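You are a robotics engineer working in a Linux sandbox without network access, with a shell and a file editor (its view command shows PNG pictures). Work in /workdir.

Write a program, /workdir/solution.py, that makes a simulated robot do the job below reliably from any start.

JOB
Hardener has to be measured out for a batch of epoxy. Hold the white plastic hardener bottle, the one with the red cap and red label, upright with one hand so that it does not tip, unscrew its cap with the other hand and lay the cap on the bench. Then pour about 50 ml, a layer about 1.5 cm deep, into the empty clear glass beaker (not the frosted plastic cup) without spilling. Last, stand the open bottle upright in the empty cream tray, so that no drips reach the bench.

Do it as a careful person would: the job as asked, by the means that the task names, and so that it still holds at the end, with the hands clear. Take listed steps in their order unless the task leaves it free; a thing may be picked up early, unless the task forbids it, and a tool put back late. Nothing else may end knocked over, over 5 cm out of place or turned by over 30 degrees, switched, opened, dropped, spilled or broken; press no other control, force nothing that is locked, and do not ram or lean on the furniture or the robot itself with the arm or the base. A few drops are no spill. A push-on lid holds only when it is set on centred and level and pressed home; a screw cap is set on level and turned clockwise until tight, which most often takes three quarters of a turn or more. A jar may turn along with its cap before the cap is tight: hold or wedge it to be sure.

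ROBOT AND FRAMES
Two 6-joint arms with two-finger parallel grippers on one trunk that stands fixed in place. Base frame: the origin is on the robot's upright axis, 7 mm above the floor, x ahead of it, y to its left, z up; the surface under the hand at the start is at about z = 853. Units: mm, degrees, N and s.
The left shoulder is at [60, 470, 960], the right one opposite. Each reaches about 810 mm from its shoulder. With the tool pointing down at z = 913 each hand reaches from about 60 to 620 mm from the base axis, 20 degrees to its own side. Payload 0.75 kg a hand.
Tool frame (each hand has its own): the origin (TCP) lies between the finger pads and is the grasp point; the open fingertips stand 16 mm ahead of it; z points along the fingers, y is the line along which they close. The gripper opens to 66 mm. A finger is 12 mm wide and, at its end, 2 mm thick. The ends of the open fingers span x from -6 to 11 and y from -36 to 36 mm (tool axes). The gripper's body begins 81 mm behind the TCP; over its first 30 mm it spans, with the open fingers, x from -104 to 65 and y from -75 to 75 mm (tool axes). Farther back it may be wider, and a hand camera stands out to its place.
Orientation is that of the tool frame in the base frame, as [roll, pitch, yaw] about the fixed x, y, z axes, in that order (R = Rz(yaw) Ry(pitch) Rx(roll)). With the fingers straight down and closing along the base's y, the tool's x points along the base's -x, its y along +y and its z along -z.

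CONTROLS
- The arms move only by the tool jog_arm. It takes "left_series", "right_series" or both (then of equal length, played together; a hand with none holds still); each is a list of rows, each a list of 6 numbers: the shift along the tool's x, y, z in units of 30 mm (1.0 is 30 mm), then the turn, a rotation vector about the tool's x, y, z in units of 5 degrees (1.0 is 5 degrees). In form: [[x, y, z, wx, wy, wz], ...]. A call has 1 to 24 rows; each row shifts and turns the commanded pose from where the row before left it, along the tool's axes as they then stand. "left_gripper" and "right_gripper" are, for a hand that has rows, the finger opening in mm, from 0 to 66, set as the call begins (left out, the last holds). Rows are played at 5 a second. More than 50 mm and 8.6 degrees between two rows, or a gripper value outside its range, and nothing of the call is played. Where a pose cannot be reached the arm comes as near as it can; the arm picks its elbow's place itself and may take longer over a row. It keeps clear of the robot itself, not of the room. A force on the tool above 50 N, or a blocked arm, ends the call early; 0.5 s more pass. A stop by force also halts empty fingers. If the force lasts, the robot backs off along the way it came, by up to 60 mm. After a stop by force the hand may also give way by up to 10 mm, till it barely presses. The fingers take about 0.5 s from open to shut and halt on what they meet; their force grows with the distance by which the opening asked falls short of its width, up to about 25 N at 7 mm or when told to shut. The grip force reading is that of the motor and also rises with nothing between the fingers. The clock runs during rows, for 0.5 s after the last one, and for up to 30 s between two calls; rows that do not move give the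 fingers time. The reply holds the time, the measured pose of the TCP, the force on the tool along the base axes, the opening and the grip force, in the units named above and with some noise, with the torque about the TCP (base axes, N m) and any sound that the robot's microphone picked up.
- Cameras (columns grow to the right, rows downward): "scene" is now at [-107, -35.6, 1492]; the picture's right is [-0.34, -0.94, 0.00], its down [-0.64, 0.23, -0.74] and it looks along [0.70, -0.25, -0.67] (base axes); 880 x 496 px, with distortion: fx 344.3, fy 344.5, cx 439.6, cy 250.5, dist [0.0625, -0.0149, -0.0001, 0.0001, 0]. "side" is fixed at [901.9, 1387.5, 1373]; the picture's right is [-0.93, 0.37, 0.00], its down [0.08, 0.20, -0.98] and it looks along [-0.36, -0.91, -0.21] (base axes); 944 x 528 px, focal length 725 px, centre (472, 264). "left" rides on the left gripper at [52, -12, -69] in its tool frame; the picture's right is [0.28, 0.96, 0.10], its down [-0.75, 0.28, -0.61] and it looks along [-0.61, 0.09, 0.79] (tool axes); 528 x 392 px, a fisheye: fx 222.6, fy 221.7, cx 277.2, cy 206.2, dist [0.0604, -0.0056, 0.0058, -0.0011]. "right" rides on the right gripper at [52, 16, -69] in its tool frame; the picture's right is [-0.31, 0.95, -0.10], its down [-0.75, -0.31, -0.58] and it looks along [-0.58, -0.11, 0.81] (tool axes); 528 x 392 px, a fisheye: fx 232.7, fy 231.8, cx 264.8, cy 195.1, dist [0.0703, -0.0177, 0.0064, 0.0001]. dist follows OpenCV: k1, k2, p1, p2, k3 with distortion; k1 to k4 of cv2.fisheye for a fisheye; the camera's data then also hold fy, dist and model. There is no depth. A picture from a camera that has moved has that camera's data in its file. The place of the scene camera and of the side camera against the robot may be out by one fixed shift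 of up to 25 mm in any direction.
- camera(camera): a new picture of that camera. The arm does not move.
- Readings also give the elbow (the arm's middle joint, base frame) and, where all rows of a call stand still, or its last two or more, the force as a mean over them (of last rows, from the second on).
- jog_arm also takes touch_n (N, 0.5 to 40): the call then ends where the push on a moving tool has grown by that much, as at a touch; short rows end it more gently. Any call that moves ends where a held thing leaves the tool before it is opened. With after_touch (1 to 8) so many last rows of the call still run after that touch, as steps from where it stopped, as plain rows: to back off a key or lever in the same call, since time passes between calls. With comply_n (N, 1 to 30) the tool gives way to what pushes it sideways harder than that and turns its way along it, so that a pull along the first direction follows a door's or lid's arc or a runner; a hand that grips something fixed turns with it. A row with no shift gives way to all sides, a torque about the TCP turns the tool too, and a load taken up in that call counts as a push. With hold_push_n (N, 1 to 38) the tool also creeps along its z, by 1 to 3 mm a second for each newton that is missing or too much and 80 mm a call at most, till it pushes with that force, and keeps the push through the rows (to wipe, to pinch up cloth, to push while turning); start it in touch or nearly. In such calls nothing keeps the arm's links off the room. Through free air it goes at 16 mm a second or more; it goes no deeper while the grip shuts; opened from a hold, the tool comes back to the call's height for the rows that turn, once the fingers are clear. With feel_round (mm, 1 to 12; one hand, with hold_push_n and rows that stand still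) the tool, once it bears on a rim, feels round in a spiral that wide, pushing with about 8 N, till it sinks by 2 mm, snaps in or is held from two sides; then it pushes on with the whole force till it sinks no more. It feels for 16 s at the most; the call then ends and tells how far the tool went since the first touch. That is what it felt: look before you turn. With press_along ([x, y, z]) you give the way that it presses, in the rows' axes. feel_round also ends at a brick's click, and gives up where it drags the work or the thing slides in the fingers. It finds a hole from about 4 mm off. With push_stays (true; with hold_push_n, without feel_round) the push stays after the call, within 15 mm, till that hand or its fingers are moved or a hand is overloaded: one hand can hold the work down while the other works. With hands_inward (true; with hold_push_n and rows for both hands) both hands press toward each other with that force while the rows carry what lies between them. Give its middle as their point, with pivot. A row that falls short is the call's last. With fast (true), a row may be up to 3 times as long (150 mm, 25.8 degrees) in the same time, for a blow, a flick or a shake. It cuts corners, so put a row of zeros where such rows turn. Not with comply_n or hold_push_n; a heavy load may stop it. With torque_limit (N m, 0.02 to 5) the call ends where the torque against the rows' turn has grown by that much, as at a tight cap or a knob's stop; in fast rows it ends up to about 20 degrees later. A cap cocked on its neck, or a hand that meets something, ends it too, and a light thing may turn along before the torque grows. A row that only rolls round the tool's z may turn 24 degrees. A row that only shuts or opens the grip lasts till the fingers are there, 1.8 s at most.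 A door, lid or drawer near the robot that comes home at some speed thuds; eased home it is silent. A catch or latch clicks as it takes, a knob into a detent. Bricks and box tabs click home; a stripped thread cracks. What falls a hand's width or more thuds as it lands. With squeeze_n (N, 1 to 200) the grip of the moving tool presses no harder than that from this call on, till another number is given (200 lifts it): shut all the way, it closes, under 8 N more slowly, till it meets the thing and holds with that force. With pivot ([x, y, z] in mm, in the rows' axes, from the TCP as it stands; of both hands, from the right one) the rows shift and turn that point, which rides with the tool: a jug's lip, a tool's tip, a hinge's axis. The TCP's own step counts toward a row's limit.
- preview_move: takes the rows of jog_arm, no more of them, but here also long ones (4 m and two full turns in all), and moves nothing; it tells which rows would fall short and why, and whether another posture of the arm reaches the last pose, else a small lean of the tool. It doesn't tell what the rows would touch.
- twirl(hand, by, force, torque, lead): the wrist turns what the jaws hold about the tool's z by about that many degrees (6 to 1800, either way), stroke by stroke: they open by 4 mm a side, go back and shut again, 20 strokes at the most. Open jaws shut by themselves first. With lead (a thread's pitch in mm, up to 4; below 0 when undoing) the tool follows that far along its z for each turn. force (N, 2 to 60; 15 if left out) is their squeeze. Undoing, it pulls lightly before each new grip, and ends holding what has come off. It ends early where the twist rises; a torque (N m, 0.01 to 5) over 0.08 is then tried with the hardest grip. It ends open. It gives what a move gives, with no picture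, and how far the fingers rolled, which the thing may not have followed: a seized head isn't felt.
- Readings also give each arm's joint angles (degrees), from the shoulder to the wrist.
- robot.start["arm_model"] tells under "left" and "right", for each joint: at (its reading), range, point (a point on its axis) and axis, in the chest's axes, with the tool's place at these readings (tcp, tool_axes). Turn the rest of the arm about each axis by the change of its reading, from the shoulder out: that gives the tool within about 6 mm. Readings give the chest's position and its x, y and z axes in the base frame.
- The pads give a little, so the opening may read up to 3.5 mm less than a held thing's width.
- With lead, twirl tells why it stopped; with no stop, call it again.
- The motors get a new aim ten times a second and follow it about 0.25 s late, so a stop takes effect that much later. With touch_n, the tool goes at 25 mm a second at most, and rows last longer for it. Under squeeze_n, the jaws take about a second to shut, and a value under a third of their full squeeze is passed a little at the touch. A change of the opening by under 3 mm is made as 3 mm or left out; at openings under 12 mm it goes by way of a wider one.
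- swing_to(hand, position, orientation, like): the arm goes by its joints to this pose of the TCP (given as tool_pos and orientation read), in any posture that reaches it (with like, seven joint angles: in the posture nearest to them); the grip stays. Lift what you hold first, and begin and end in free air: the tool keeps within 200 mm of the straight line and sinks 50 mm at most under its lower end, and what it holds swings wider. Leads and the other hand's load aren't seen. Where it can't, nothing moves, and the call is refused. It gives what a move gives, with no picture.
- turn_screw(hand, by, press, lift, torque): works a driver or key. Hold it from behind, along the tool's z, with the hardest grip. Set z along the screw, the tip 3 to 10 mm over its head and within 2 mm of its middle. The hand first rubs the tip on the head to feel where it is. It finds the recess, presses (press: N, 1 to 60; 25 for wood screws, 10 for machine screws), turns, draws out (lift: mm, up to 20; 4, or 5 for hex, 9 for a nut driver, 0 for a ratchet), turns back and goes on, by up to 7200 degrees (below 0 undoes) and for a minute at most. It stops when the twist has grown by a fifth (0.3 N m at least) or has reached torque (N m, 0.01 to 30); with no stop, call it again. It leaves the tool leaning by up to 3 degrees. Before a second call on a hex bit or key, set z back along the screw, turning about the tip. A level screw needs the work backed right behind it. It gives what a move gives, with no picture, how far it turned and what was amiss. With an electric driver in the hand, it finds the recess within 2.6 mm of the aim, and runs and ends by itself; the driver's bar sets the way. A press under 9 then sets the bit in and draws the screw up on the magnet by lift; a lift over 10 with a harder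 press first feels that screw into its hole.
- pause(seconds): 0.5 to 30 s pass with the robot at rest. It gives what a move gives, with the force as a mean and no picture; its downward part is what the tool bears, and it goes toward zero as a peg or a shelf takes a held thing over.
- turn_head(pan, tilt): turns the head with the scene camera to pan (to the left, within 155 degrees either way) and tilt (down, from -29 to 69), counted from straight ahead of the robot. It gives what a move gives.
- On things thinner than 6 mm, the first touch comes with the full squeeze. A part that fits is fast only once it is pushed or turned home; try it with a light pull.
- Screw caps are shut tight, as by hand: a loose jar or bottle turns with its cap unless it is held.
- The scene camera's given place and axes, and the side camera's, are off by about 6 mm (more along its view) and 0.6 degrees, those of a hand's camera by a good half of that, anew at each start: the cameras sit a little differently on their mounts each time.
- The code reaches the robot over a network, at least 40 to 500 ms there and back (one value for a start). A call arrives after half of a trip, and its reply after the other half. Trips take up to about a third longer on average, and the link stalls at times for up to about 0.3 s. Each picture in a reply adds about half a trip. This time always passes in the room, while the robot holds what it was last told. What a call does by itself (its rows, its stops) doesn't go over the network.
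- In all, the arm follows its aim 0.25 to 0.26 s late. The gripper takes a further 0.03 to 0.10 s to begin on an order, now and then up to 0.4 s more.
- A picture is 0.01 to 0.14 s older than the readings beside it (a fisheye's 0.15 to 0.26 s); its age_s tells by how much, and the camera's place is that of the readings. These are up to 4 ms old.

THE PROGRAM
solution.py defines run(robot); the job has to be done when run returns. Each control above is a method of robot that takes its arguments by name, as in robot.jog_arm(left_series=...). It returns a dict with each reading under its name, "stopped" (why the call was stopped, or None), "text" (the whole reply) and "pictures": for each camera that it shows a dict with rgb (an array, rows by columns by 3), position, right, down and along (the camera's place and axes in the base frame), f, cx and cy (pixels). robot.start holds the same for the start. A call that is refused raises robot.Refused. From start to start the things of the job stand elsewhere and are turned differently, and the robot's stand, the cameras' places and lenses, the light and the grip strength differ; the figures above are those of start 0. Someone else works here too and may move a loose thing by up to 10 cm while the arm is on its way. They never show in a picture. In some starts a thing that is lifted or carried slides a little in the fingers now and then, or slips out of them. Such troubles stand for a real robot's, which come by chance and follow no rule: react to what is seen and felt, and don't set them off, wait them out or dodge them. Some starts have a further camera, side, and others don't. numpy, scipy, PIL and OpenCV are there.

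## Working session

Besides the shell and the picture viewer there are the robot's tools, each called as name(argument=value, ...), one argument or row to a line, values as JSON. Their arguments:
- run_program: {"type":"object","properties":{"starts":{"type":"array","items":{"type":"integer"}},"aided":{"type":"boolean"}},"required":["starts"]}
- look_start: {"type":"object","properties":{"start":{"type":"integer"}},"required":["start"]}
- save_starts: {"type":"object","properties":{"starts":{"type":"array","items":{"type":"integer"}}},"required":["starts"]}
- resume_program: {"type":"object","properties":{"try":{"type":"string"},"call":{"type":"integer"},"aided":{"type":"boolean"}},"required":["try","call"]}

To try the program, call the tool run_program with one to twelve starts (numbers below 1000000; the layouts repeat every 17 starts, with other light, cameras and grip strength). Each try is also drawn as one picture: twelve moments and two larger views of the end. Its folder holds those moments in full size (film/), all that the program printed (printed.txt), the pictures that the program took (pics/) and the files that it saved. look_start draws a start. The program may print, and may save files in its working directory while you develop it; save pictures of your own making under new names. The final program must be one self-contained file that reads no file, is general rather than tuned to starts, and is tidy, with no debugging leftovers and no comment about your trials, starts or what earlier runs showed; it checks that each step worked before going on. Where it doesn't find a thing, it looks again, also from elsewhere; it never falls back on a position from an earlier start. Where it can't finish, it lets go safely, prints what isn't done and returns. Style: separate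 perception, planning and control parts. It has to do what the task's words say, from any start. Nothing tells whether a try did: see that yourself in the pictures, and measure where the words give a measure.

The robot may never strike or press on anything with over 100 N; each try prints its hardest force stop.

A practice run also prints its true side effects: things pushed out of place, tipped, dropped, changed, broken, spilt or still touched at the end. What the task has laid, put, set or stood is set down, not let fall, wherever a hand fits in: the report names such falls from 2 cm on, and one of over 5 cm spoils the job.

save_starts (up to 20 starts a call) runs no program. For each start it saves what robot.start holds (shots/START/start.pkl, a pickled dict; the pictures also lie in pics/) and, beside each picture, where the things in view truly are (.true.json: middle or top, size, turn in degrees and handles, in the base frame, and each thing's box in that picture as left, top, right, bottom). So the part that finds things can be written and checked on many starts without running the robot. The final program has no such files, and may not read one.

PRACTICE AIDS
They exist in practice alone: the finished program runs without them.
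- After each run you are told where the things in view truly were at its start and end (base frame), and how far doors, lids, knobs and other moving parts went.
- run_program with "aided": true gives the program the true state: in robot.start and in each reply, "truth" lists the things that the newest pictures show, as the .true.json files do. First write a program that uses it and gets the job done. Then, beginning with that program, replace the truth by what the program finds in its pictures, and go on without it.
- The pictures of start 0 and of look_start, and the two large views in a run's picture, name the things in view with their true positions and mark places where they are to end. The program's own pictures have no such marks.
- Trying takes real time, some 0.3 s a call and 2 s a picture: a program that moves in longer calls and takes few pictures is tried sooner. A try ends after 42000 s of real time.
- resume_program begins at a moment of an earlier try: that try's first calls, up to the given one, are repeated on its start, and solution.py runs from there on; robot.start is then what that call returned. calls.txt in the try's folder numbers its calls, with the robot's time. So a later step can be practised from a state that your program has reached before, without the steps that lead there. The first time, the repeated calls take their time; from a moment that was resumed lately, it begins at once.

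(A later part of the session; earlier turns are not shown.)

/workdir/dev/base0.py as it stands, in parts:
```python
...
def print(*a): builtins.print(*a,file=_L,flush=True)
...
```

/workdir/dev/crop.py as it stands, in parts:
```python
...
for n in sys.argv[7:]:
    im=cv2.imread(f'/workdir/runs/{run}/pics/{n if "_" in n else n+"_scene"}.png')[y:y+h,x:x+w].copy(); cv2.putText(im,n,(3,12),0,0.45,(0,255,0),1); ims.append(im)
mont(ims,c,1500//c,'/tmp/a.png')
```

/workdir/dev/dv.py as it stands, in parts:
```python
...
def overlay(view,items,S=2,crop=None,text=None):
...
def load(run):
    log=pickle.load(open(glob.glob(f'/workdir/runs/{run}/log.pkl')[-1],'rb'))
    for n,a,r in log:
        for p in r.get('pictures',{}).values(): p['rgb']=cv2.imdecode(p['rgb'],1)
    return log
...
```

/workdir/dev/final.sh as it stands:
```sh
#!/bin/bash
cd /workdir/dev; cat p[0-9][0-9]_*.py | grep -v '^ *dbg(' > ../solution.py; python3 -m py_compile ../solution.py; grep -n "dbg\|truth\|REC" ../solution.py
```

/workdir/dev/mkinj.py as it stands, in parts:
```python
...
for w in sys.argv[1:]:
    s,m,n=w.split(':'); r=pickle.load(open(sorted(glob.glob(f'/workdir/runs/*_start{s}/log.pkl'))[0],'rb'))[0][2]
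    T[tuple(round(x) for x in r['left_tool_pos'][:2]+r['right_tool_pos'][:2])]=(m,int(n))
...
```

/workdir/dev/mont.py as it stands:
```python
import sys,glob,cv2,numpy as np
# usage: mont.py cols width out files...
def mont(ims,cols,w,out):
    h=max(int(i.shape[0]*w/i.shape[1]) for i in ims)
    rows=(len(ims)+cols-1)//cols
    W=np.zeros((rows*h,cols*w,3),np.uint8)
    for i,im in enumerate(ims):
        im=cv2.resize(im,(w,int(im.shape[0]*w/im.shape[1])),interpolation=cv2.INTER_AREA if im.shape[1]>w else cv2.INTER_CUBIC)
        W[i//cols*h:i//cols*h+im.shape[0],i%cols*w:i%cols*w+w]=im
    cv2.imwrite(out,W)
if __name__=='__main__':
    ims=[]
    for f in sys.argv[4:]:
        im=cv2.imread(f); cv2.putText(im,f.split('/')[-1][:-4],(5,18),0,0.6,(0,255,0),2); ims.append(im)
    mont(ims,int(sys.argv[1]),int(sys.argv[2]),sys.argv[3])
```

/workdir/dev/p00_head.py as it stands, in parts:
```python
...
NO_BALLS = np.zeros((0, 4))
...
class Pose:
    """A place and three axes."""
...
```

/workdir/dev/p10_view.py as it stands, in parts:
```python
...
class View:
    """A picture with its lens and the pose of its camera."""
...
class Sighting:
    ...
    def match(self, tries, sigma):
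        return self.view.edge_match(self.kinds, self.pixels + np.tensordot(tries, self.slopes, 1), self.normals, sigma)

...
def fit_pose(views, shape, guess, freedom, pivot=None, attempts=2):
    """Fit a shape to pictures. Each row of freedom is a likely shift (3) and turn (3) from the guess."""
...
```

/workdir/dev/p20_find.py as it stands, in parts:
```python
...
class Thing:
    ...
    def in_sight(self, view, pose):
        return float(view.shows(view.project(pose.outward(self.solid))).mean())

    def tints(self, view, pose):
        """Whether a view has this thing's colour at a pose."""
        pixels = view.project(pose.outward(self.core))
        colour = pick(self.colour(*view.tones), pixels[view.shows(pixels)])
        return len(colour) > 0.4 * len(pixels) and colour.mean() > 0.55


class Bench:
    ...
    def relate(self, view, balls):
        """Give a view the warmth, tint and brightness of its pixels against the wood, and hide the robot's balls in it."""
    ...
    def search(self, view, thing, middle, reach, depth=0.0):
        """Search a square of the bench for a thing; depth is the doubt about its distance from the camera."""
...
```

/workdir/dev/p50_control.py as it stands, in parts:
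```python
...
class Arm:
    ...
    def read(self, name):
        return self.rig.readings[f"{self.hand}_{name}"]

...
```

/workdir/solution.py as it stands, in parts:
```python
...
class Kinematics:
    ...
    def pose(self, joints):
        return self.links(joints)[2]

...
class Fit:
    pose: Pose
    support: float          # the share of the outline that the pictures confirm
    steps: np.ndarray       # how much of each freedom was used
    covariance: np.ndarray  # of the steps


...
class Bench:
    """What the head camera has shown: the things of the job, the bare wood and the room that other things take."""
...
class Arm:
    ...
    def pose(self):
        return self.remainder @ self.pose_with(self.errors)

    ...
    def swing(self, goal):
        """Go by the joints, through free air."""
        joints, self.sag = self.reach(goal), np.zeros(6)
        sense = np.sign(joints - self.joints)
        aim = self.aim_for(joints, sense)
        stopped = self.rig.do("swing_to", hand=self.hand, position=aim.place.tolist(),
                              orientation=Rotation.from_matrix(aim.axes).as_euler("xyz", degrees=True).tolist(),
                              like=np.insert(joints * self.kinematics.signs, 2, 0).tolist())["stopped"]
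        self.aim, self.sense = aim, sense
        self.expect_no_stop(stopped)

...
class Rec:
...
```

```bash
cd /workdir/dev; cat > trk.py <<'E'
import glob,re,sys,numpy as np,collections
cnt=collections.Counter()
for d in sorted(glob.glob('/workdir/runs/'+sys.argv[1])):
    try: L=open(d+'/dev.txt').read().split('\n')
    except: continue
    pos={}
    for i,l in enumerate(L):
        m=re.match(r'\s*search (\w+) (.*)',l)
        if m and 'doubt' not in L[i-1]:
            c=[x for x in eval(m[2]) if x[2]]
            if c: pos[m[1]]=np.array(max(c)[1][:2])
        m=re.match(r'(left|set down) (\w+) \[(.*?)\]',l)
        if m: pos[m[2]]=np.array(m[3].split(),float)[:2]
        m=re.match(r'\s*track (bottle|beaker|tray|cap) ([\d.]+) \[(.*?)\] sight ([\d.]+) (\w+)',l)
        if m:
            cnt[m[1],'all']+=1
            mv=np.array(m[3].split(),float)[:2]
            if 'search' in L[i-1]:
                cnt[m[1],'doubt']+=1
                c=[(x[0],(np.array(x[1][:2])-pos[m[1]]).round().tolist()) for x in eval(L[i-1].split(m[1],1)[1]) if x[2] and m[1] in pos and np.linalg.norm(np.array(x[1][:2])-pos[m[1]])>16]
                if c or (m[5]=='True' and np.linalg.norm(mv)>4): print(d[-11:],i,re.sub(' +',' ',L[i-2]),c[:2],'->',m[2],mv,m[5])
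            elif np.linalg.norm(mv)>3.5: print(d[-11:],i,'direct',l)
            if m[5]=='True' and np.linalg.norm(mv)>2.5 and m[1] in pos: pos[m[1]]=pos[m[1]]+mv
print(cnt)
E
python3 trk.py '01[58]_*' | cut -c1-200
```

```text
015_start51 123 direct   track cap 0.74 [-1.1  3.5  0. ] sight 1.0 True
015_start51 459  track doubt bottle 0.57 [0.5 2.1] sight 1.0 [] -> 0.57 [1.7 6.3] True
015_start53 139  track doubt bottle 0.59 [-0.2 -0.3] sight 0.54 [(0.52, [137.0, -54.0])] -> 0.59 [-0.5 -1. ] True
015_start53 226  track doubt bottle 0.07 [-1.8 -1.8] sight 1.0 [] -> 0.7 [  4.  -38.5] True
015_start53 614  track doubt bottle 0.61 [0.8 2.8] sight 1.0 [] -> 0.61 [2.7 8.8] True
015_start54 68 direct   track bottle 0.67 [-3.4 -2.6  0. ] sight 1.0 True
015_start54 77  track doubt beaker 0.32 [1.5 0.1] sight 0.61 [] -> 0.32 [4.4 0.3] True
015_start54 83 direct   track beaker 0.82 [-4.3 -0.2  0. ] sight 0.72 True
015_start54 223  track doubt bottle 0.06 [-1. 0.5] sight 1.0 [(0.61, [10.0, 113.0]), (0.62, [9.0, 113.0])] -> 0.62 [-11.1 -41.1] True
015_start54 250  track doubt bottle 0.52 [-0.1 -0.1] sight 0.78 [(0.52, [20.0, 154.0])] -> 0.52 [-0.2 -0.2] True
015_start54 282  track doubt beaker 0.37 [1.4 0.1] sight 0.34 [] -> 0.37 [4.1 0.2] True
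015_start54 290 direct   track beaker 0.6 [-4.3  0.2  0. ] sight 0.74 True
015_start54 322  track doubt beaker 0.12 [-2. -0.8] sight 1.0 [(0.65, [57.0, -28.0]), (0.65, [57.0, -28.0])] -> 0.65 [ 58.7 -26.4] True
015_start54 544  track doubt bottle 0.67 [-0. 1.7] sight 1.0 [] -> 0.67 [-0.  5.] True
015_start55 148 direct   track bottle 0.64 [-0.7  4.3  0. ] sight 0.6 True
015_start55 257  track doubt beaker 0.18 [-1.7 0.2] sight 1.0 [(0.63, [60.0, 12.0])] -> 0.63 [62.6 12.1] True
015_start55 527  track doubt bottle 0.56 [0.7 1.2] sight 1.0 [] -> 0.56 [2.  3.6] True
015_start56 109 direct   track bottle 0.74 [2.9 2.3 0. ] sight 0.66 True
015_start56 167  track doubt cap 0.0 [0. 0.] sight 1.0 [] -> 0.89 [280.6  29.4] True
015_start56 485  track doubt bottle 0.62 [1.5 2. ] sight 1.0 [] -> 0.62 [5.1 6.1] True
015_start57 68 direct   track bottle 0.71 [-3.8 -1.7  0. ] sight 1.0 True
015_start57 83 direct   track beaker 0.64 [ 3.5 -0.8  0. ] sight 0.74 True
015_start57 168  track doubt cap 0.84 [2.2 2. ] sight 1.0 [] -> 0.85 [6.9 6.2] True
015_start57 196  track doubt beaker 0.4 [-1.4 0.4] sight 0.5 [] -> 0.4 [-4.2  1.1] True
015_start57 202 direct   track beaker 0.48 [ 3.7 -1.2  0. ] sight 0.81 True
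015_start57 451  track doubt bottle 0.48 [-3.6 -2.4] sight 1.0 [(0.49, [246.0, 316.0])] -> 0.49 [-12.1  -7.7] True
015_start57 457  track doubt bottle 0.49 [-0.1 -0.1] sight 0.97 [(0.49, [258.0, 323.0])] -> 0.49 [-0.4 -0.3] True
015_start57 458 direct   track beaker 0.55 [ 0.5 -4.   0. ] sight 1.0 True
015_start57 460 direct   track cap 0.84 [ 0.8 -3.8  0. ] sight 1.0 True
015_start57 466  track doubt bottle 0.52 [-0.1 -0.1] sight 1.0 [(0.52, [258.0, 323.0])] -> 0.52 [-0.4 -0.3] True
015_start57 477  track doubt bottle 0.53 [-0.1 -0.1] sight 0.91 [(0.52, [258.0, 323.0])] -> 0.53 [-0.3 -0.4] True
015_start58 286 direct   track cap 0.86 [-3.8 -0.9  0. ] sight 1.0 True
015_start59 110  track doubt cap 0.72 [-3.7 -1.2] sight 1.0 [] -> 0.74 [-11.7  -3.7] True
015_start60 207 direct   track cap 0.88 [2.  3.5 0. ] sight 1.0 True
015_start60 241  track doubt bottle 0.19 [-3.2 2.2] sight 1.0 [(0.65, [16.0, 59.0]), (0.65, [16.0, 59.0])] -> 0.65 [-24.1 -53. ] True
015_start60 272  track doubt bottle 0.47 [ 0. -0.2] sight 0.74 [(0.47, [41.0, 111.0])] -> 0.47 [ 0.1 -0.5] True
015_start60 627  track doubt bottle 0.5 [0.8 3. ] sight 1.0 [] -> 0.51 [3.  9.5] True
015_start61 125 direct   track bottle 0.67 [-1.9 -3.3  0. ] sight 1.0 True
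015_start61 169  track doubt bottle 0.72 [ 4.4 -2.7] sight 1.0 [(0.72, [-16.0, 25.0])] -> 0.72 [14.  -8.4] True
015_start61 349  track doubt cap 0.81 [-1.8 -0.5] sight 1.0 [] -> 0.81 [-6.  -1.3] True
015_start62 161  track doubt bottle 0.05 [ 0.5 -1.4] sight 1.0 [(0.72, [45.0, 177.0]), (0.72, [45.0, 177.0])] -> 0.72 [-17.9 -46.6] True
015_start62 446  track doubt bottle 0.62 [1.4 1.2] sight 1.0 [] -> 0.62 [4.7 3.8] True
015_start63 71 direct   track bottle 0.66 [-3.7 -2.4  0. ] sight 1.0 True
015_start63 187  track doubt cap 0.79 [-1.2 1. ] sight 1.0 [] -> 0.79 [-3.9  3.5] True
015_start63 214  track doubt bottle 0.11 [-0.5 -0. ] sight 1.0 [] -> 0.62 [-40.1 -52. ] True
015_start63 653  track doubt bottle 0.52 [1.1 2.2] sight 1.0 [] -> 0.52 [3.9 6.9] True
018_start65 119 direct   track cap 0.74 [-1.9  3.5  0. ] sight 1.0 True
018_start65 147  track doubt beaker 0.43 [-0.1 0.2] sight 0.56 [(0.47, [4.0, -103.0])] -> 0.43 [-0.3  0.7] True
018_start74 177  track doubt cap 0.88 [-1.5 1.9] sight 1.0 [] -> 0.88 [-4.6  6. ] True
018_start74 203  track doubt beaker 0.37 [-1.4 0.4] sight 0.42 [] -> 0.37 [-4.3  1.3] True
018_start74 211  track doubt beaker 0.48 [ 1.2 -0.7] sight 0.78 [] -> 0.48 [ 3.7 -2.2] True
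018_start74 251  track doubt beaker 0.08 [1.8 1.9] sight 1.0 [(0.56, [46.0, 88.0]), (0.57, [47.0, 88.0])] -> 0.57 [44.6 87. ] True
018_start74 492  track doubt bottle 0.57 [2.2 1.7] sight 1.0 [] -> 0.57 [7.5 5.5] True
018_start77 312 direct   track cap 0.91 [-4.  -1.1  0. ] sight 0.81 True
018_start79 16  track doubt beaker 0.4 [ 0.5 -0.3] sight 0.57 [(0.47, [80.0, -135.0])] -> 0.4 [ 1.6 -0.9] True
018_start79 278  track doubt tray 0.94 [ 0.1 0.2 -0.1] sight 0.3 [(0.55, [-24.0, 28.0])] -> 0.94 [0.4 0.5] False
018_start79 323  track doubt tray 0.95 [ 0.1 0.2 -0.2] sight 0.26 [(0.56, [-24.0, 29.0])] -> 0.95 [0.3 0.6] False
018_start79 487  track doubt bottle 0.58 [0.8 1.1] sight 1.0 [] -> 0.58 [2.4 3.4] True
018_start80 180 direct   track cap 0.88 [-2.8 -3.1  0. ] sight 1.0 True
018_start80 217  track doubt tray 0.94 [ 0.1 0.1 -0. ] sight 0.25 [(0.88, [17.0, 26.0]), (0.94, [17.0, 33.0])] -> 0.94 [0.2 0.3] False
018_start80 514  track doubt bottle 0.65 [1.2 1.9] sight 1.0 [] -> 0.65 [4.  6.1] True
018_start81 126 direct   track cap 0.71 [-2.9 -2.6  0. ] sight 1.0 True
018_start82 405  track doubt bottle 0.47 [-0.5 1.9] sight 1.0 [] -> 0.46 [-1.3  5.9] True
018_start83 183 direct   track cap 0.79 [-3.  -2.3  0. ] sight 1.0 True
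018_start83 278  track doubt beaker 0.09 [-2.2 -0.7] sight 1.0 [(0.69, [21.0, -86.0])] -> 0.69 [ 19.1 -86.4] True
018_start84 449  track doubt bottle 0.52 [0.5 3.2] sight 1.0 [] -> 0.52 [ 1.7 10. ] True
018_start85 117 direct   track cap 0.9 [-2.6 -3.   0. ] sight 1.0 True
018_start86 119  track doubt cap 0.82 [-1.5 0.4] sight 1.0 [] -> 0.82 [-4.7  1.2] True
018_start86 460  track doubt bottle 0.52 [1.7 0.9] sight 1.0 [] -> 0.52 [5.6 3. ] True
Counter({('beaker', 'all'): 1216, ('tray', 'all'): 1211, ('cap', 'all'): 918, ('bottle', 'all'): 380, ('cap', 'doubt'): 181, ('tray', 'doubt'): 164, ('beaker', 'doubt'): 121, ('bottle', 'doubt'): 95})
```

```bash
cd /workdir/dev; cat > rp2.py <<'E'
"""Replay a run with the code it ran with; save each doubtful track (view, thing) for offline study."""
import sys,pickle,os,types,cv2,glob,numpy as np,copy
os.makedirs('/tmp/trk',exist_ok=True)
for run in sys.argv[1:]:
    d=f'/workdir/runs/{run}'
    log=pickle.load(open(d+'/log.pkl','rb')); src=open(d+'/solution.py').read()
    os.makedirs(d+'/replay',exist_ok=True); os.chdir(d+'/replay')
    S=types.ModuleType('S'); sys.modules['S']=S; exec(compile(src,'S','exec'),S.__dict__)
    def un(r): return dict(r,pictures={c:dict(p,rgb=cv2.imdecode(p['rgb'],1)) for c,p in r.get('pictures',{}).items()})
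    class R:
        start=un(log[0][2]); i=0
        class Refused(Exception): pass
        def __getattr__(s,n):
            def f(**k):
                if log[s.i+1][0]!=n and n=='swing_to': raise R.Refused('x')
                s.i+=1; assert log[s.i][0]==n and k.get('camera')==log[s.i][1].get('camera'),(s.i,n,log[s.i][0]); return un(log[s.i][2])
            return f
    S.Rec.pack=lambda s,r:None
    rb=R(); t0=S.Bench.track; out=[]
    def track(self,view,thing):
        if log[rb.i][1].get('camera')=='scene':
            out.append(dict(i=rb.i,name=thing.name,pose=(thing.pose.place,thing.pose.axes),usual=thing.usual_support,hidden=np.packbits(view.hidden),height=self.height,capped=getattr(thing.shape,'keywords',{}).get('capped',True)))
        return t0(self,view,thing)
    S.Bench.track=track
    try: S.run(rb)
    except Exception as e: print(run,'ended',repr(e))
    pickle.dump(out,open(f'/tmp/trk/{run}.pkl','wb'))
E
(./py rp2.py 018_start{65,74,77,78,79,80} &  ./py rp2.py 018_start{81,82,83,84,85,86}; wait) 2>&1 | grep -v "^Done\|Setback"; ls -la /tmp/trk
```

```text
total 91840
drwxr-xr-x 2 agent agent    4096 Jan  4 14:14 .
drwxrwxrwt 6 root  root     4096 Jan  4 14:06 ..
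-rw-r--r-- 1 agent agent 7214654 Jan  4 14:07 018_start65.pkl
-rw-r--r-- 1 agent agent 8855059 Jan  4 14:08 018_start74.pkl
-rw-r--r-- 1 agent agent 9346563 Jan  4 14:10 018_start77.pkl
-rw-r--r-- 1 agent agent 7925373 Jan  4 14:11 018_start78.pkl
-rw-r--r-- 1 agent agent 7542400 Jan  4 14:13 018_start79.pkl
-rw-r--r-- 1 agent agent 7870581 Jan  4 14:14 018_start80.pkl
-rw-r--r-- 1 agent agent 7214636 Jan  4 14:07 018_start81.pkl
-rw-r--r-- 1 agent agent 6832274 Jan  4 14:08 018_start82.pkl
-rw-r--r-- 1 agent agent 9893065 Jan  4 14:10 018_start83.pkl
-rw-r--r-- 1 agent agent 7050556 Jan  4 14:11 018_start84.pkl
-rw-r--r-- 1 agent agent 7542545 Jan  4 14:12 018_start85.pkl
-rw-r--r-- 1 agent agent 6722979 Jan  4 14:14 018_start86.pkl
```

```bash
cd /workdir/dev; cat > tk2.py <<'E'
from dv import *
import dv
msgs=[]; dv.dbg=lambda *a: msgs.append(a)
def cases(run):
    log=pickle.load(open(f'/workdir/runs/{run}/log.pkl','rb')); last=None
    for c in pickle.load(open(f'/tmp/trk/{run}.pkl','rb')):
        if not last or last[0]!=c['i']:
            p=log[c['i']][2]['pictures']['scene']; B=Bench(); B.height=c['height']
            v=B.relate(View(dict(p,rgb=cv2.imdecode(p['rgb'],1))),NO_BALLS); v.hidden=np.unpackbits(c['hidden'])[:v.hidden.size].reshape(v.hidden.shape)>0
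            last=c['i'],B,v
        _,B,v=last; t=getattr(B,c['name']); t.pose=Pose(*c['pose']); t.usual_support=c['usual']
        if t is B.bottle: t.shape=partial(bottle_outline,capped=c['capped'])
        yield c,B,v,t
if __name__=='__main__':
  for run in sys.argv[1:]:
    res=[]; prev={}
    for c,B,v,t in cases(run):
        s=t.in_sight(v,t.pose)
        if t.name=='cap' or abs(prev.get(t.name,9)-s)<0.02: continue
        prev[t.name]=s
        f=fit_pose([v],t.shape,t.pose,t.freedom)
        fits=[]; B.confirms=lambda view,thing,fit:(fits.append(fit),False)[1]
        B.search(v,t,t.pose.place,t.roaming)
        cand=[]
        for g in fits[-5:]:
            if np.linalg.norm(g.pose.place-t.pose.place)>10 and g.support>0.33:
                cand.append((g.support,t.in_sight(v,g.pose),bool(t.tints(v,g.pose)),(g.pose.place-t.pose.place)[:2],overlay(v,[(t.shape,g.pose)],3,25,f'{run[-2:]} {c["i"]} {g.support:.2f} {t.in_sight(v,g.pose):.2f}')))
        res.append((run,c['i'],t.name,s,f.support,np.linalg.norm(f.steps),bool(t.tints(v,t.pose)),t.usual_support,cand))
    pickle.dump(res,open(f'/tmp/trk/res_{run}.pkl','wb'))
E
(./py tk2.py 018_start{65,74,77,78,79,80} &  ./py tk2.py 018_start{81,82,83,84,85,86}; wait); cat > /tmp/s.py <<'E'
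from dv import *
R=[r for f in sorted(glob.glob('/tmp/trk/res_*')) for r in pickle.load(open(f,'rb'))]
for name in ('beaker','tray','bottle'):
    T=np.array([(r[3],r[4],r[6],r[4]/r[7]) for r in R if r[2]==name])
    print(name,'usual',sorted({round(r[7],2) for r in R if r[2]==name}))
    for lo,hi in ((0,.15),(.15,.3),(.3,.5),(.5,.7),(.7,.9),(.9,1.01)):
        t=T[(T[:,0]>=lo)&(T[:,0]<hi)]
        if len(t): print('  sight',lo,hi,len(t),'support pct',np.percentile(t[:,1],[0,10,50,90]).round(2).tolist(),'tints',t[:,2].mean().round(2))
    C=sorted([(c[0],r,c) for r in R if r[2]==name for c in r[8] if c[2]],key=lambda x:-x[0])
    for _,r,c in C[:14]: print('   false',r[0][-2:],r[1],'stay %.2f sight %.2f'%(r[4],r[3]),'cand %.2f sight %.2f'%c[:2],c[3])
    if name=='beaker': mont([c[4] for _,r,c in C[:15]],5,300,'/tmp/a.png')
E
./py /tmp/s.py
```

```text
beaker usual [0.58, 0.6, 0.61, 0.64, 0.65, 0.72, 0.74]
  sight 0 0.15 2 support pct [0.0, 0.0, 0.0, 0.0] tints 0.0
  sight 0.15 0.3 10 support pct [0.0, 0.0, 0.54, 0.64] tints 0.0
  sight 0.3 0.5 30 support pct [0.16, 0.23, 0.59, 0.75] tints 0.13
  sight 0.5 0.7 29 support pct [0.36, 0.39, 0.64, 0.7] tints 0.72
  sight 0.7 0.9 58 support pct [0.27, 0.53, 0.59, 0.7] tints 1.0
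  sight 0.9 1.01 66 support pct [0.51, 0.55, 0.61, 0.68] tints 1.0
   false 82 101 stay 0.55 sight 0.76 cand 0.49 sight 0.61 [   3.6 -110.6]
   false 79 13 stay 0.40 sight 0.57 cand 0.47 sight 0.38 [  75.8 -136. ]
   false 65 103 stay 0.43 sight 0.56 cand 0.47 sight 0.68 [  -0.5 -102.9]
   false 79 121 stay 0.64 sight 0.77 cand 0.45 sight 0.47 [ 68.  -17.5]
   false 82 217 stay 0.65 sight 1.00 cand 0.43 sight 0.64 [143.9   3.3]
   false 86 111 stay 0.55 sight 0.94 cand 0.43 sight 0.62 [ 66.2 -22.5]
   false 65 106 stay 0.51 sight 0.96 cand 0.42 sight 0.65 [ 64.7 -46. ]
   false 81 116 stay 0.59 sight 0.88 cand 0.42 sight 0.61 [  38.1 -101.7]
   false 82 149 stay 0.55 sight 0.86 cand 0.40 sight 0.46 [  94.4 -150.7]
   false 82 118 stay 0.62 sight 0.94 cand 0.39 sight 0.45 [  94.8 -150.8]
   false 78 181 stay 0.65 sight 0.90 cand 0.39 sight 0.70 [-30.4  73.8]
   false 82 135 stay 0.57 sight 0.89 cand 0.39 sight 0.46 [  94.4 -150.6]
   false 82 146 stay 0.56 sight 0.89 cand 0.38 sight 0.46 [  94.7 -150.8]
   false 82 143 stay 0.59 sight 0.94 cand 0.38 sight 0.46 [  94.6 -150.7]
tray usual [0.85, 0.87, 0.88, 0.91, 0.93, 0.95, 0.96]
  sight 0 0.15 13 support pct [0.0, 0.0, 0.0, 0.0] tints 0.0
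  sight 0.15 0.3 20 support pct [0.0, 0.0, 0.94, 0.96] tints 0.2
  sight 0.3 0.5 21 support pct [0.82, 0.83, 0.92, 0.95] tints 0.62
  sight 0.5 0.7 63 support pct [0.75, 0.84, 0.93, 0.96] tints 0.84
  sight 0.7 0.9 57 support pct [0.72, 0.79, 0.92, 0.95] tints 0.98
  sight 0.9 1.01 61 support pct [0.71, 0.8, 0.88, 0.95] tints 0.98
   false 80 144 stay 0.94 sight 0.25 cand 0.94 sight 0.31 [19.8 34.1]
   false 78 269 stay 0.92 sight 0.45 cand 0.89 sight 0.43 [ 26.2 -24.9]
   false 83 49 stay 0.95 sight 0.40 cand 0.88 sight 0.50 [-34.6   4.5]
   false 80 144 stay 0.94 sight 0.25 cand 0.88 sight 0.30 [19.6 26.5]
   false 83 49 stay 0.95 sight 0.40 cand 0.87 sight 0.50 [-34.7   4. ]
   false 78 269 stay 0.92 sight 0.45 cand 0.86 sight 0.42 [ 26.  -24.8]
   false 85 13 stay 0.95 sight 0.50 cand 0.85 sight 0.41 [33.6  8.6]
   false 77 174 stay 0.87 sight 0.36 cand 0.85 sight 0.25 [-25.6  24.2]
   false 80 279 stay 0.95 sight 0.38 cand 0.84 sight 0.40 [ 30.4 -18.9]
   false 83 49 stay 0.95 sight 0.40 cand 0.83 sight 0.50 [-34.1   3.5]
   false 74 140 stay 0.92 sight 0.47 cand 0.81 sight 0.50 [ 15.4 -32. ]
   false 80 276 stay 0.94 sight 0.40 cand 0.81 sight 0.47 [ 30.5 -19.9]
   false 80 276 stay 0.94 sight 0.40 cand 0.80 sight 0.45 [ 30.4 -18.6]
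   false 77 174 stay 0.87 sight 0.36 cand 0.79 sight 0.25 [-25.  22.]
bottle usual [0.6, 0.64, 0.69, 0.71, 0.73, 0.75, 0.76, 0.78]
  sight 0.3 0.5 3 support pct [0.53, 0.54, 0.58, 0.71] tints 0.33
  sight 0.5 0.7 36 support pct [0.47, 0.52, 0.6, 0.73] tints 0.0
  sight 0.7 0.9 17 support pct [0.54, 0.62, 0.66, 0.75] tints 0.94
  sight 0.9 1.01 45 support pct [0.43, 0.53, 0.68, 0.75] tints 1.0
   false 86 73 stay 0.62 sight 0.64 cand 0.54 sight 0.29 [ 114.3 -113.3]
   false 86 30 stay 0.77 sight 0.64 cand 0.53 sight 0.25 [ 127.6 -117.2]
   false 84 256 stay 0.52 sight 1.00 cand 0.52 sight 1.00 [ 1.7 10. ]
   false 86 92 stay 0.60 sight 0.57 cand 0.39 sight 1.00 [ 113.  -112.1]
   false 86 93 stay 0.58 sight 0.64 cand 0.37 sight 1.00 [ 113.3 -112.3]
   false 86 70 stay 0.63 sight 0.52 cand 0.36 sight 0.35 [ 116.3 -111.2]
   false 83 113 stay 0.59 sight 0.67 cand 0.35 sight 0.25 [ 144.1 -106.6]
```

View /tmp/a.png

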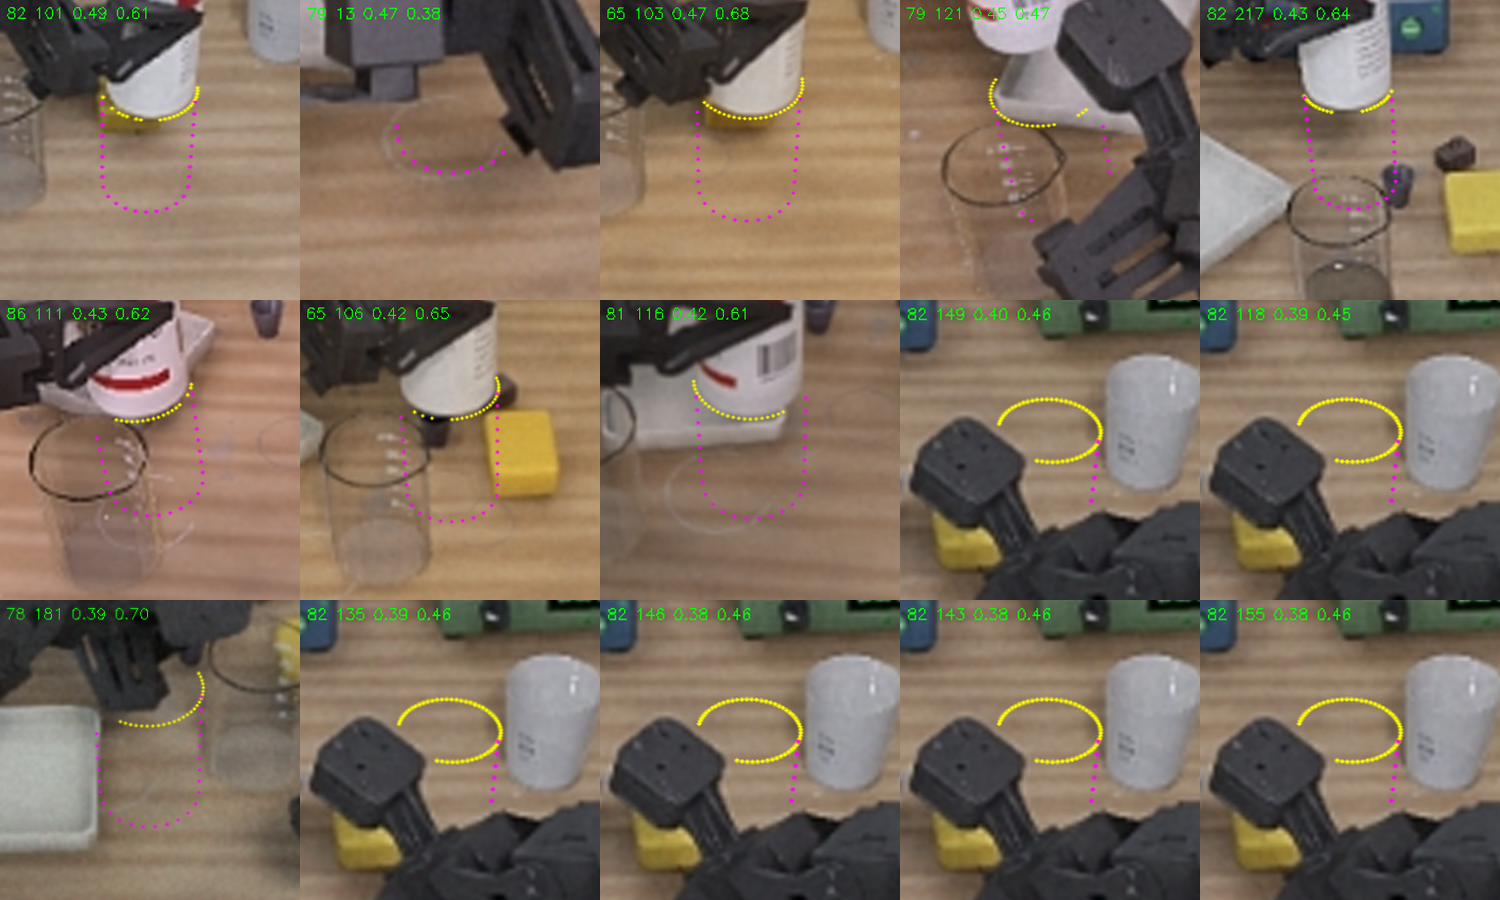

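```bash
cd /workdir/dev; ls; wc -l p*.py; cat p20_find.py
```

```text
base0.py
build.sh
cal.py
camlib.py
cl.py
crop.py
ds.py
dv.py
e1.py
e2.py
e3.py
e4.py
e5.py
ed.py
final.sh
fing.py
fing2.py
fing3.py
fing4.py
fp.py
fr.py
g1.py
g2.py
g3.py
g4.py
g5.py
g6.py
g7.py
g8.py
lg
m1.py
m2.py
m3.py
m4.py
m5.py
mkinj.py
mont.py
mv.py
old
p00_head.py
p10_view.py
p20_find.py
p30_plan.py
p50_control.py
p60_job.py
prof.py
py
rec.py
rp.py
rp2.py
sag.py
sag2.py
sag3.py
sl.py
t1.py
t2.py
t3.py
t4.py
tk2.py
trk.py
v1.py
v2.py
v3.py
v4.py
v5.py
v6.py
v7.py
v8.py
x_common.py
  199 p00_head.py
  311 p10_view.py
  260 p20_find.py
  285 p30_plan.py
  268 p50_control.py
  423 p60_job.py
   18 prof.py
 1764 total

def grid(reach, step):
    """Level offsets that cover a square."""
    line = np.arange(-reach, reach + step / 2, step)
    return np.stack(np.meshgrid(line, line, [0.0]), -1).reshape(-1, 3)


# Tests on a pixel's warmth, tint and brightness, each as a log ratio to that of the bench.

def is_wood(warmth, tint, brightness):
    return (np.where(warmth > 0, warmth / 0.33, warmth / 0.15) ** 2 + (tint / 0.08) ** 2 + (brightness / 0.75) ** 2) < 1


def is_see_through(warmth, tint, brightness):
    return (warmth > -0.25) & (abs(tint) < 0.12) & (abs(brightness + 0.25) < 0.45)


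def is_pale(warmth, tint, brightness):
    return (warmth < -0.15) & (abs(tint) < 0.15) & (brightness > -0.15)


def is_red(warmth, tint, brightness):
    return (warmth > 0.1) & (tint > 0.25) & (brightness > -1.1)


@dataclass(eq=False)
class Thing:
    name: str
    shape: callable
    solid: np.ndarray
    colour: callable   # a test that the pixels of its core pass
    core: np.ndarray
    balls: np.ndarray = None
    oblong: bool = False
    roaming: float = 150.0  # how far from its last place it may turn up
    support: float = 0.55   # the share of its outline that has to show when it is searched for
    heft: float = 0.0       # what it adds to the load of a shoulder, as a share of the arm's own
    usual_support: float = 0.0
    pose: Pose = None       # of the middle of its foot; None while it does not stand on the bench
    seen: bool = True       # at the last look

    @property
    def freedom(self):
        return np.diag([3.0, 3.0, 0, 0, 0, 3.0])[[0, 1, 5] if self.oblong else [0, 1]]

    def in_sight(self, view, pose):
        return float(view.shows(view.project(pose.outward(self.solid))).mean())

    def tints(self, view, pose):
        """Whether a view has this thing's colour at a pose."""
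        pixels = view.project(pose.outward(self.core))
        colour = pick(self.colour(*view.tones), pixels[view.shows(pixels)])
        return len(colour) > 0.4 * len(pixels) and colour.mean() > 0.55


class Bench:
    """What the head camera has shown: the things of the job, the bare wood and the room that other things take."""

    CELL, CORNER, SIZE = 6.0, np.array([80.0, -660.0, 0.0]), (140, 230, 66)

    def __init__(self):
        self.height = 858.0
        self.eye = None
        self.bottle = Thing("bottle", bottle_outline, np.vstack([BODY_SOLID, NECK_SOLID]), is_pale,
                            lathe(((5, 15), (25, 15), (80, 8))), BOTTLE_BALLS, support=0.45, heft=0.16)
        self.beaker = Thing("beaker", beaker_outline, BEAKER_SOLID, is_see_through,
                            lathe(((10, 20), (35, 20), (60, 20))), support=0.44)
        self.tray = Thing("tray", tray_outline, TRAY_SOLID, is_pale, grid(45, 9) * [1.5, 1, 0] + 10 * UP, oblong=True)
        self.cap = Thing("cap", cap_outline, CAP_SOLID, is_red, circle(8, 10), CAP_BALLS, roaming=350)
        self.cells = np.stack(np.meshgrid(*map(np.arange, self.SIZE[:2]), [0], indexing="ij"), -1)[:, :, 0] * self.CELL + self.CORNER
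        self.bare = np.zeros(self.SIZE[:2], bool)
        self.relief = np.zeros(self.SIZE[:2], np.float32)
        self._room = self._gaps = None

    @property
    def middle(self):
        return np.array([480.0, 30.0, self.height])

    @property
    def things(self):
        return [thing for thing in (self.bottle, self.beaker, self.tray, self.cap) if thing.pose]

    def below(self, pose):
        return Pose([*pose.place[:2], self.height])

    def relate(self, view, balls):
        """Give a view the warmth, tint and brightness of its pixels against the wood, and hide the robot's balls in it."""
        tones = np.log(blur(view.rgb, 0.8) + 8) @ np.float32([[1, 0, -1], [0.5, -1, 0.5], [1 / 3] * 3]).T
        robot, pixels = view.cover_balls(balls, 25), view.project(self.middle + grid(120, 4) * [1, 2.5, 0])
        samples = pick(tones, pixels[view.shows(pixels)])
        warm = samples[:, 0] > np.percentile(samples[:, 0], 90) - 0.2
        view.tones = warmth, _, brightness = np.moveaxis(tones - np.median(samples[warm], axis=0), -1, 0)
        view.hidden = widen(robot & (warmth < -0.15) & (brightness < -0.2), 3)
        return view

    def confirms(self, view, thing, fit):
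        return fit.support > thing.support and thing.tints(view, fit.pose)

    def shows_capped(self, view):
        return self.cap.tints(view, self.bottle.pose.shifted(CAP_SEAT * UP))

    def search(self, view, thing, middle, reach, depth=0.0):
        """Search a square of the bench for a thing; depth is the doubt about its distance from the camera."""
        colour = thing.colour(*view.tones)
        offsets, found = grid(50, 5 if thing.oblong else 10 / 3), []
        for place in middle + grid(100 * np.ceil(reach / 100 - 0.5), 100):
            for heading in np.arange(0, 180, 7.5) if thing.oblong else [0]:
                pose = Pose(place, turn([0, 0, heading]))
                points, normals, kinds = place_outline(view, thing.shape, pose, whole=True)
                score = view.edge_match(kinds, view.project(points + offsets[:, None]), normals, 1.5 if thing.oblong else 1).mean(1)
                score *= 0.2 + pick(colour, view.project(pose.outward(thing.core[::5]) + offsets[:, None])).mean(1)
                found.append((score.max(), pose.shifted(offsets[score.argmax()])))
        fits = []
        for _, pose in sorted(found, key=lambda entry: -entry[0])[:5]:
            along = np.r_[depth * unit(pose.place - view.pose.place), 0, 0, 0]
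            fits.append(fit_pose([view], thing.shape, pose, np.vstack([thing.freedom, along])))
        dbg('  search', thing.name, [(round(f.support, 2), f.pose.place.round().tolist(), bool(self.confirms(view, thing, f))) for f in fits])
        return max((fit for fit in fits if self.confirms(view, thing, fit)), key=lambda fit: fit.support, default=None)

    def discover(self, view):
        """Find the things of the job, and by their size in the picture the bench's height. Tells if all were found."""
        things = (self.bottle, self.tray, self.beaker)
        fits = [self.search(view, thing, self.middle, 450, depth=20) for thing in things]
        if not all(fits):
            return False
        self.height = float(np.average([fit.pose.place[2] for fit in fits], weights=(2, 2, 1)))
        for thing, fit in zip(things, fits):
            ray = fit.pose.outward(thing.solid.mean(0)) - view.pose.place
            guess = fit.pose.shifted(ray * (self.height - fit.pose.place[2]) / ray[2])
            thing.pose, thing.usual_support = fit_pose([view], thing.shape, guess, thing.freedom).pose, fit.support
        return True

    def track(self, view, thing):
        """Find a thing again, if it is to be seen. Tells how far it has moved."""
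        fit, sight = fit_pose([view], thing.shape, thing.pose, thing.freedom), thing.in_sight(view, thing.pose)
        staying = fit.support if np.linalg.norm(fit.steps) < 1.5 else 0.0
        thing.seen = staying > WEAK_SUPPORT and sight > 0.3
        if not thing.seen or staying < max(thing.support, 0.8 * thing.usual_support):
            dbg('  track doubt', thing.name, round(fit.support, 2), fit.steps, 'sight', round(sight, 2))
            found = self.search(view, thing, thing.pose.place, thing.roaming)
            if found and found.support * thing.in_sight(view, found.pose) > staying * sight + 0.1:
                fit, thing.seen = found, True
        dbg('  track', thing.name, round(fit.support, 2), fit.pose.place - thing.pose.place, 'sight', round(sight, 2), thing.seen)
        moved = float(np.linalg.norm(fit.pose.place - thing.pose.place)) if thing.seen else 0.0
        if moved > 2.5:
            thing.pose = fit.pose
        return moved

    def chart(self, view, covered):
        """Map the bare wood, and how high anything else may stand on each cell; covered cells stay as they were."""
        known = view.cover(*(thing.pose.outward(thing.solid) for thing in self.things), margin=4)
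        foreign = cv2.morphologyEx(np.uint8(~is_wood(*view.tones)), cv2.MORPH_OPEN, disc(1))
        foreign = (cv2.morphologyEx(foreign, cv2.MORPH_CLOSE, disc(2)) > 0) & ~known
        pixels = view.project(self.cells + self.height * UP)
        seen = view.shows(pixels) & ~pick(covered, pixels)
        self.bare = np.where(seen, pick(~foreign & ~known & (view.tones[2] > -0.45), pixels), self.bare)
        labels = ndimage.label(cv2.erode(np.uint8(self.bare), disc(2)))[0]
        largest = labels == np.argmax(np.bincount(labels.ravel(), minlength=2)[1:]) + 1
        top = cv2.fillConvexPoly(np.zeros(labels.shape, np.uint8), cv2.convexHull(cv2.findNonZero(np.uint8(largest))), 1)
        self.bare &= widen(top, 2)
        rising = np.maximum.accumulate(top > 0)
        self.relief[~rising] = 0
        for height in np.arange(0, self.SIZE[2], 0.5) * self.CELL:
            pixels = view.project(self.cells[rising] + (self.height + height) * UP)
            seen = view.shows(pixels) & ~pick(covered, pixels)
            going = seen & pick(foreign, pixels)
            self.relief[rising] = np.where(seen & ~going, height, np.maximum(self.relief[rising], height))
            rising[rising] = going
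        self.eye, self._room, self._gaps = view.pose.place, None, None

    def footprint(self, thing):
        corners = (thing.pose.outward(thing.solid) - self.CORNER)[:, 1::-1] / self.CELL
        return cv2.fillConvexPoly(np.zeros(self.SIZE[:2], np.uint8), cv2.convexHull(np.round(corners).astype(np.int32)), 1) > 0

    def room(self, places):
        """The distance from places on the bench to the nearest cell that is neither bare nor under the bottle."""
        if self._room is None:
            free = self.bare | widen(self.footprint(self.bottle), 2) if self.bottle.pose else self.bare
            self._room = ndimage.distance_transform_edt(free) * self.CELL
        return pick(self._room, (places - self.CORNER)[..., 1::-1] / self.CELL)

    def gaps(self, balls):
        """The distance from balls to all that stands on the bench, the bottle aside. Bulky things may have handles."""
        if self._gaps is None:
            relief = cv2.dilate(self.relief, disc(1))
            for thing in self.things:
                if thing is not self.bottle:
                    relief = np.maximum(relief, self.footprint(thing) * thing.solid[:, 2].max())
            heights = np.arange(self.SIZE[2]) * self.CELL
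            bulky = cv2.morphologyEx(np.uint8(self.relief > 200), cv2.MORPH_OPEN, np.ones((3, 20), np.uint8))
            taken = (heights < relief[..., None]) | (widen(bulky, 7)[..., None] & (heights > 130))
            self._gaps = np.float32(ndimage.distance_transform_edt(~taken) * self.CELL)
        index = (balls[:, :3] - self.CORNER - self.height * UP) / self.CELL
        return ndimage.map_coordinates(self._gaps, index.T, order=1, mode="nearest") - balls[:, 3]


class Gauge:
    """Measures the hardener in the beaker by the edges that come into the picture of a camera that stands still.

    Its colour changes with what it mirrors. Its surface always shows as a new edge on the near and the far wall.
    """

    STEP = 0.25
    HEIGHTS = np.arange(-16, 46, STEP)
    SHIFTS = np.arange(-9, 9.1, 1.5)  # of the beaker, across the view
    PUDDLE = 3.5                      # the depth at which the hardener covers the floor

    def __init__(self, view, foot, depth):
        facing = bearing(view.pose.place - foot)
        arcs = BEAKER_BORE * np.array([[level(facing + side + a) for a in range(-66, 67, 4)] for side in (0, 180)])
        places = foot + self.SHIFTS[:, None, None] * level(facing + 90) + self.HEIGHTS[:, None] * UP
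        self.walls = view.project(places[:, :, None] + arcs[:, None, None])
        self.floor = view.cover(foot + circle(BEAKER_FLOOR + depth, BEAKER_BORE), margin=3)
        self.upward = np.float32(unit(view.project(foot + 10 * UP) - view.project(foot)))
        self.first = self.slopes(view)
        self.first_near = self.profiles(np.linalg.norm(self.first, axis=-1))[0]
        self.before = self.depth = depth
        self.near_sum = np.zeros(self.first_near.shape)
        self.votes = np.zeros(len(self.SHIFTS))

    def slopes(self, view):
        return gradient(np.log(blur(view.rgb, 0.7) + 8)) @ self.upward

    def new_edges(self, view):
        slopes = self.slopes(view)
        now, first, change = (np.linalg.norm(s, axis=-1) for s in (slopes, self.first, slopes - self.first))
        return np.minimum(now, np.maximum(change - 0.3 * first, 0))

    def profiles(self, edges):
        """The clarity of edges on the near and the far wall, by shift and height."""
        rows = sample(np.sqrt(edges), self.walls.reshape(-1, *self.walls.shape[3:])).mean(1)
        return rows.reshape(self.walls.shape[:3])

    def bottom(self, shift):
        """The height of the floor's near edge, which lies about where the new edges begin."""
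        near = self.near_sum[shift]
        guess = BEAKER_FLOOR if self.before else self.HEIGHTS[np.argmax(near > 0.45 * near.max())] + 1
        return self.HEIGHTS[np.argmax(self.first_near[shift] * np.exp(-((self.HEIGHTS - guess) / 3.5) ** 2))]

    def read(self, view):
        edges = self.new_edges(view)
        near, far = self.profiles(edges)
        noise = np.percentile([near, far], 10)
        near, far = np.maximum(near - noise, 0), np.maximum(far - noise, 0)
        wet = float((cv2.medianBlur(edges, 3)[self.floor] > 0.04 + 2.5 * noise ** 2).mean())
        far = ndimage.maximum_filter1d(far, 7)
        rings = near * np.maximum(far - 0.5 * ndimage.shift(far, (0, -5 / self.STEP), order=0, mode="nearest"), 0)
        rings /= 1 + (np.maximum(self.HEIGHTS - BEAKER_FLOOR - self.depth - 8, 0) / 6) ** 2
        dbg('     gauge wet %.3f ring %.4f noise %.3f' % (wet, rings.max(), noise))
        if self.depth == self.before and wet < 0.04:
            return self.depth
        self.depth = max(self.depth, self.PUDDLE * min(1.0, 2 * wet))
        if rings.max() > 0.02:
            self.votes += rings.max(1)
            self.near_sum += near * rings.max()
            shift = np.argmax(self.votes)
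            top, bottom = self.HEIGHTS[np.argmax(rings[shift])], self.bottom(shift)
            dbg('     gauge shift %.1f top %.2f bottom %.2f' % (self.SHIFTS[shift], top, bottom))
            self.depth = max(min(self.depth, self.PUDDLE), float(top - bottom))
        return self.depth
```

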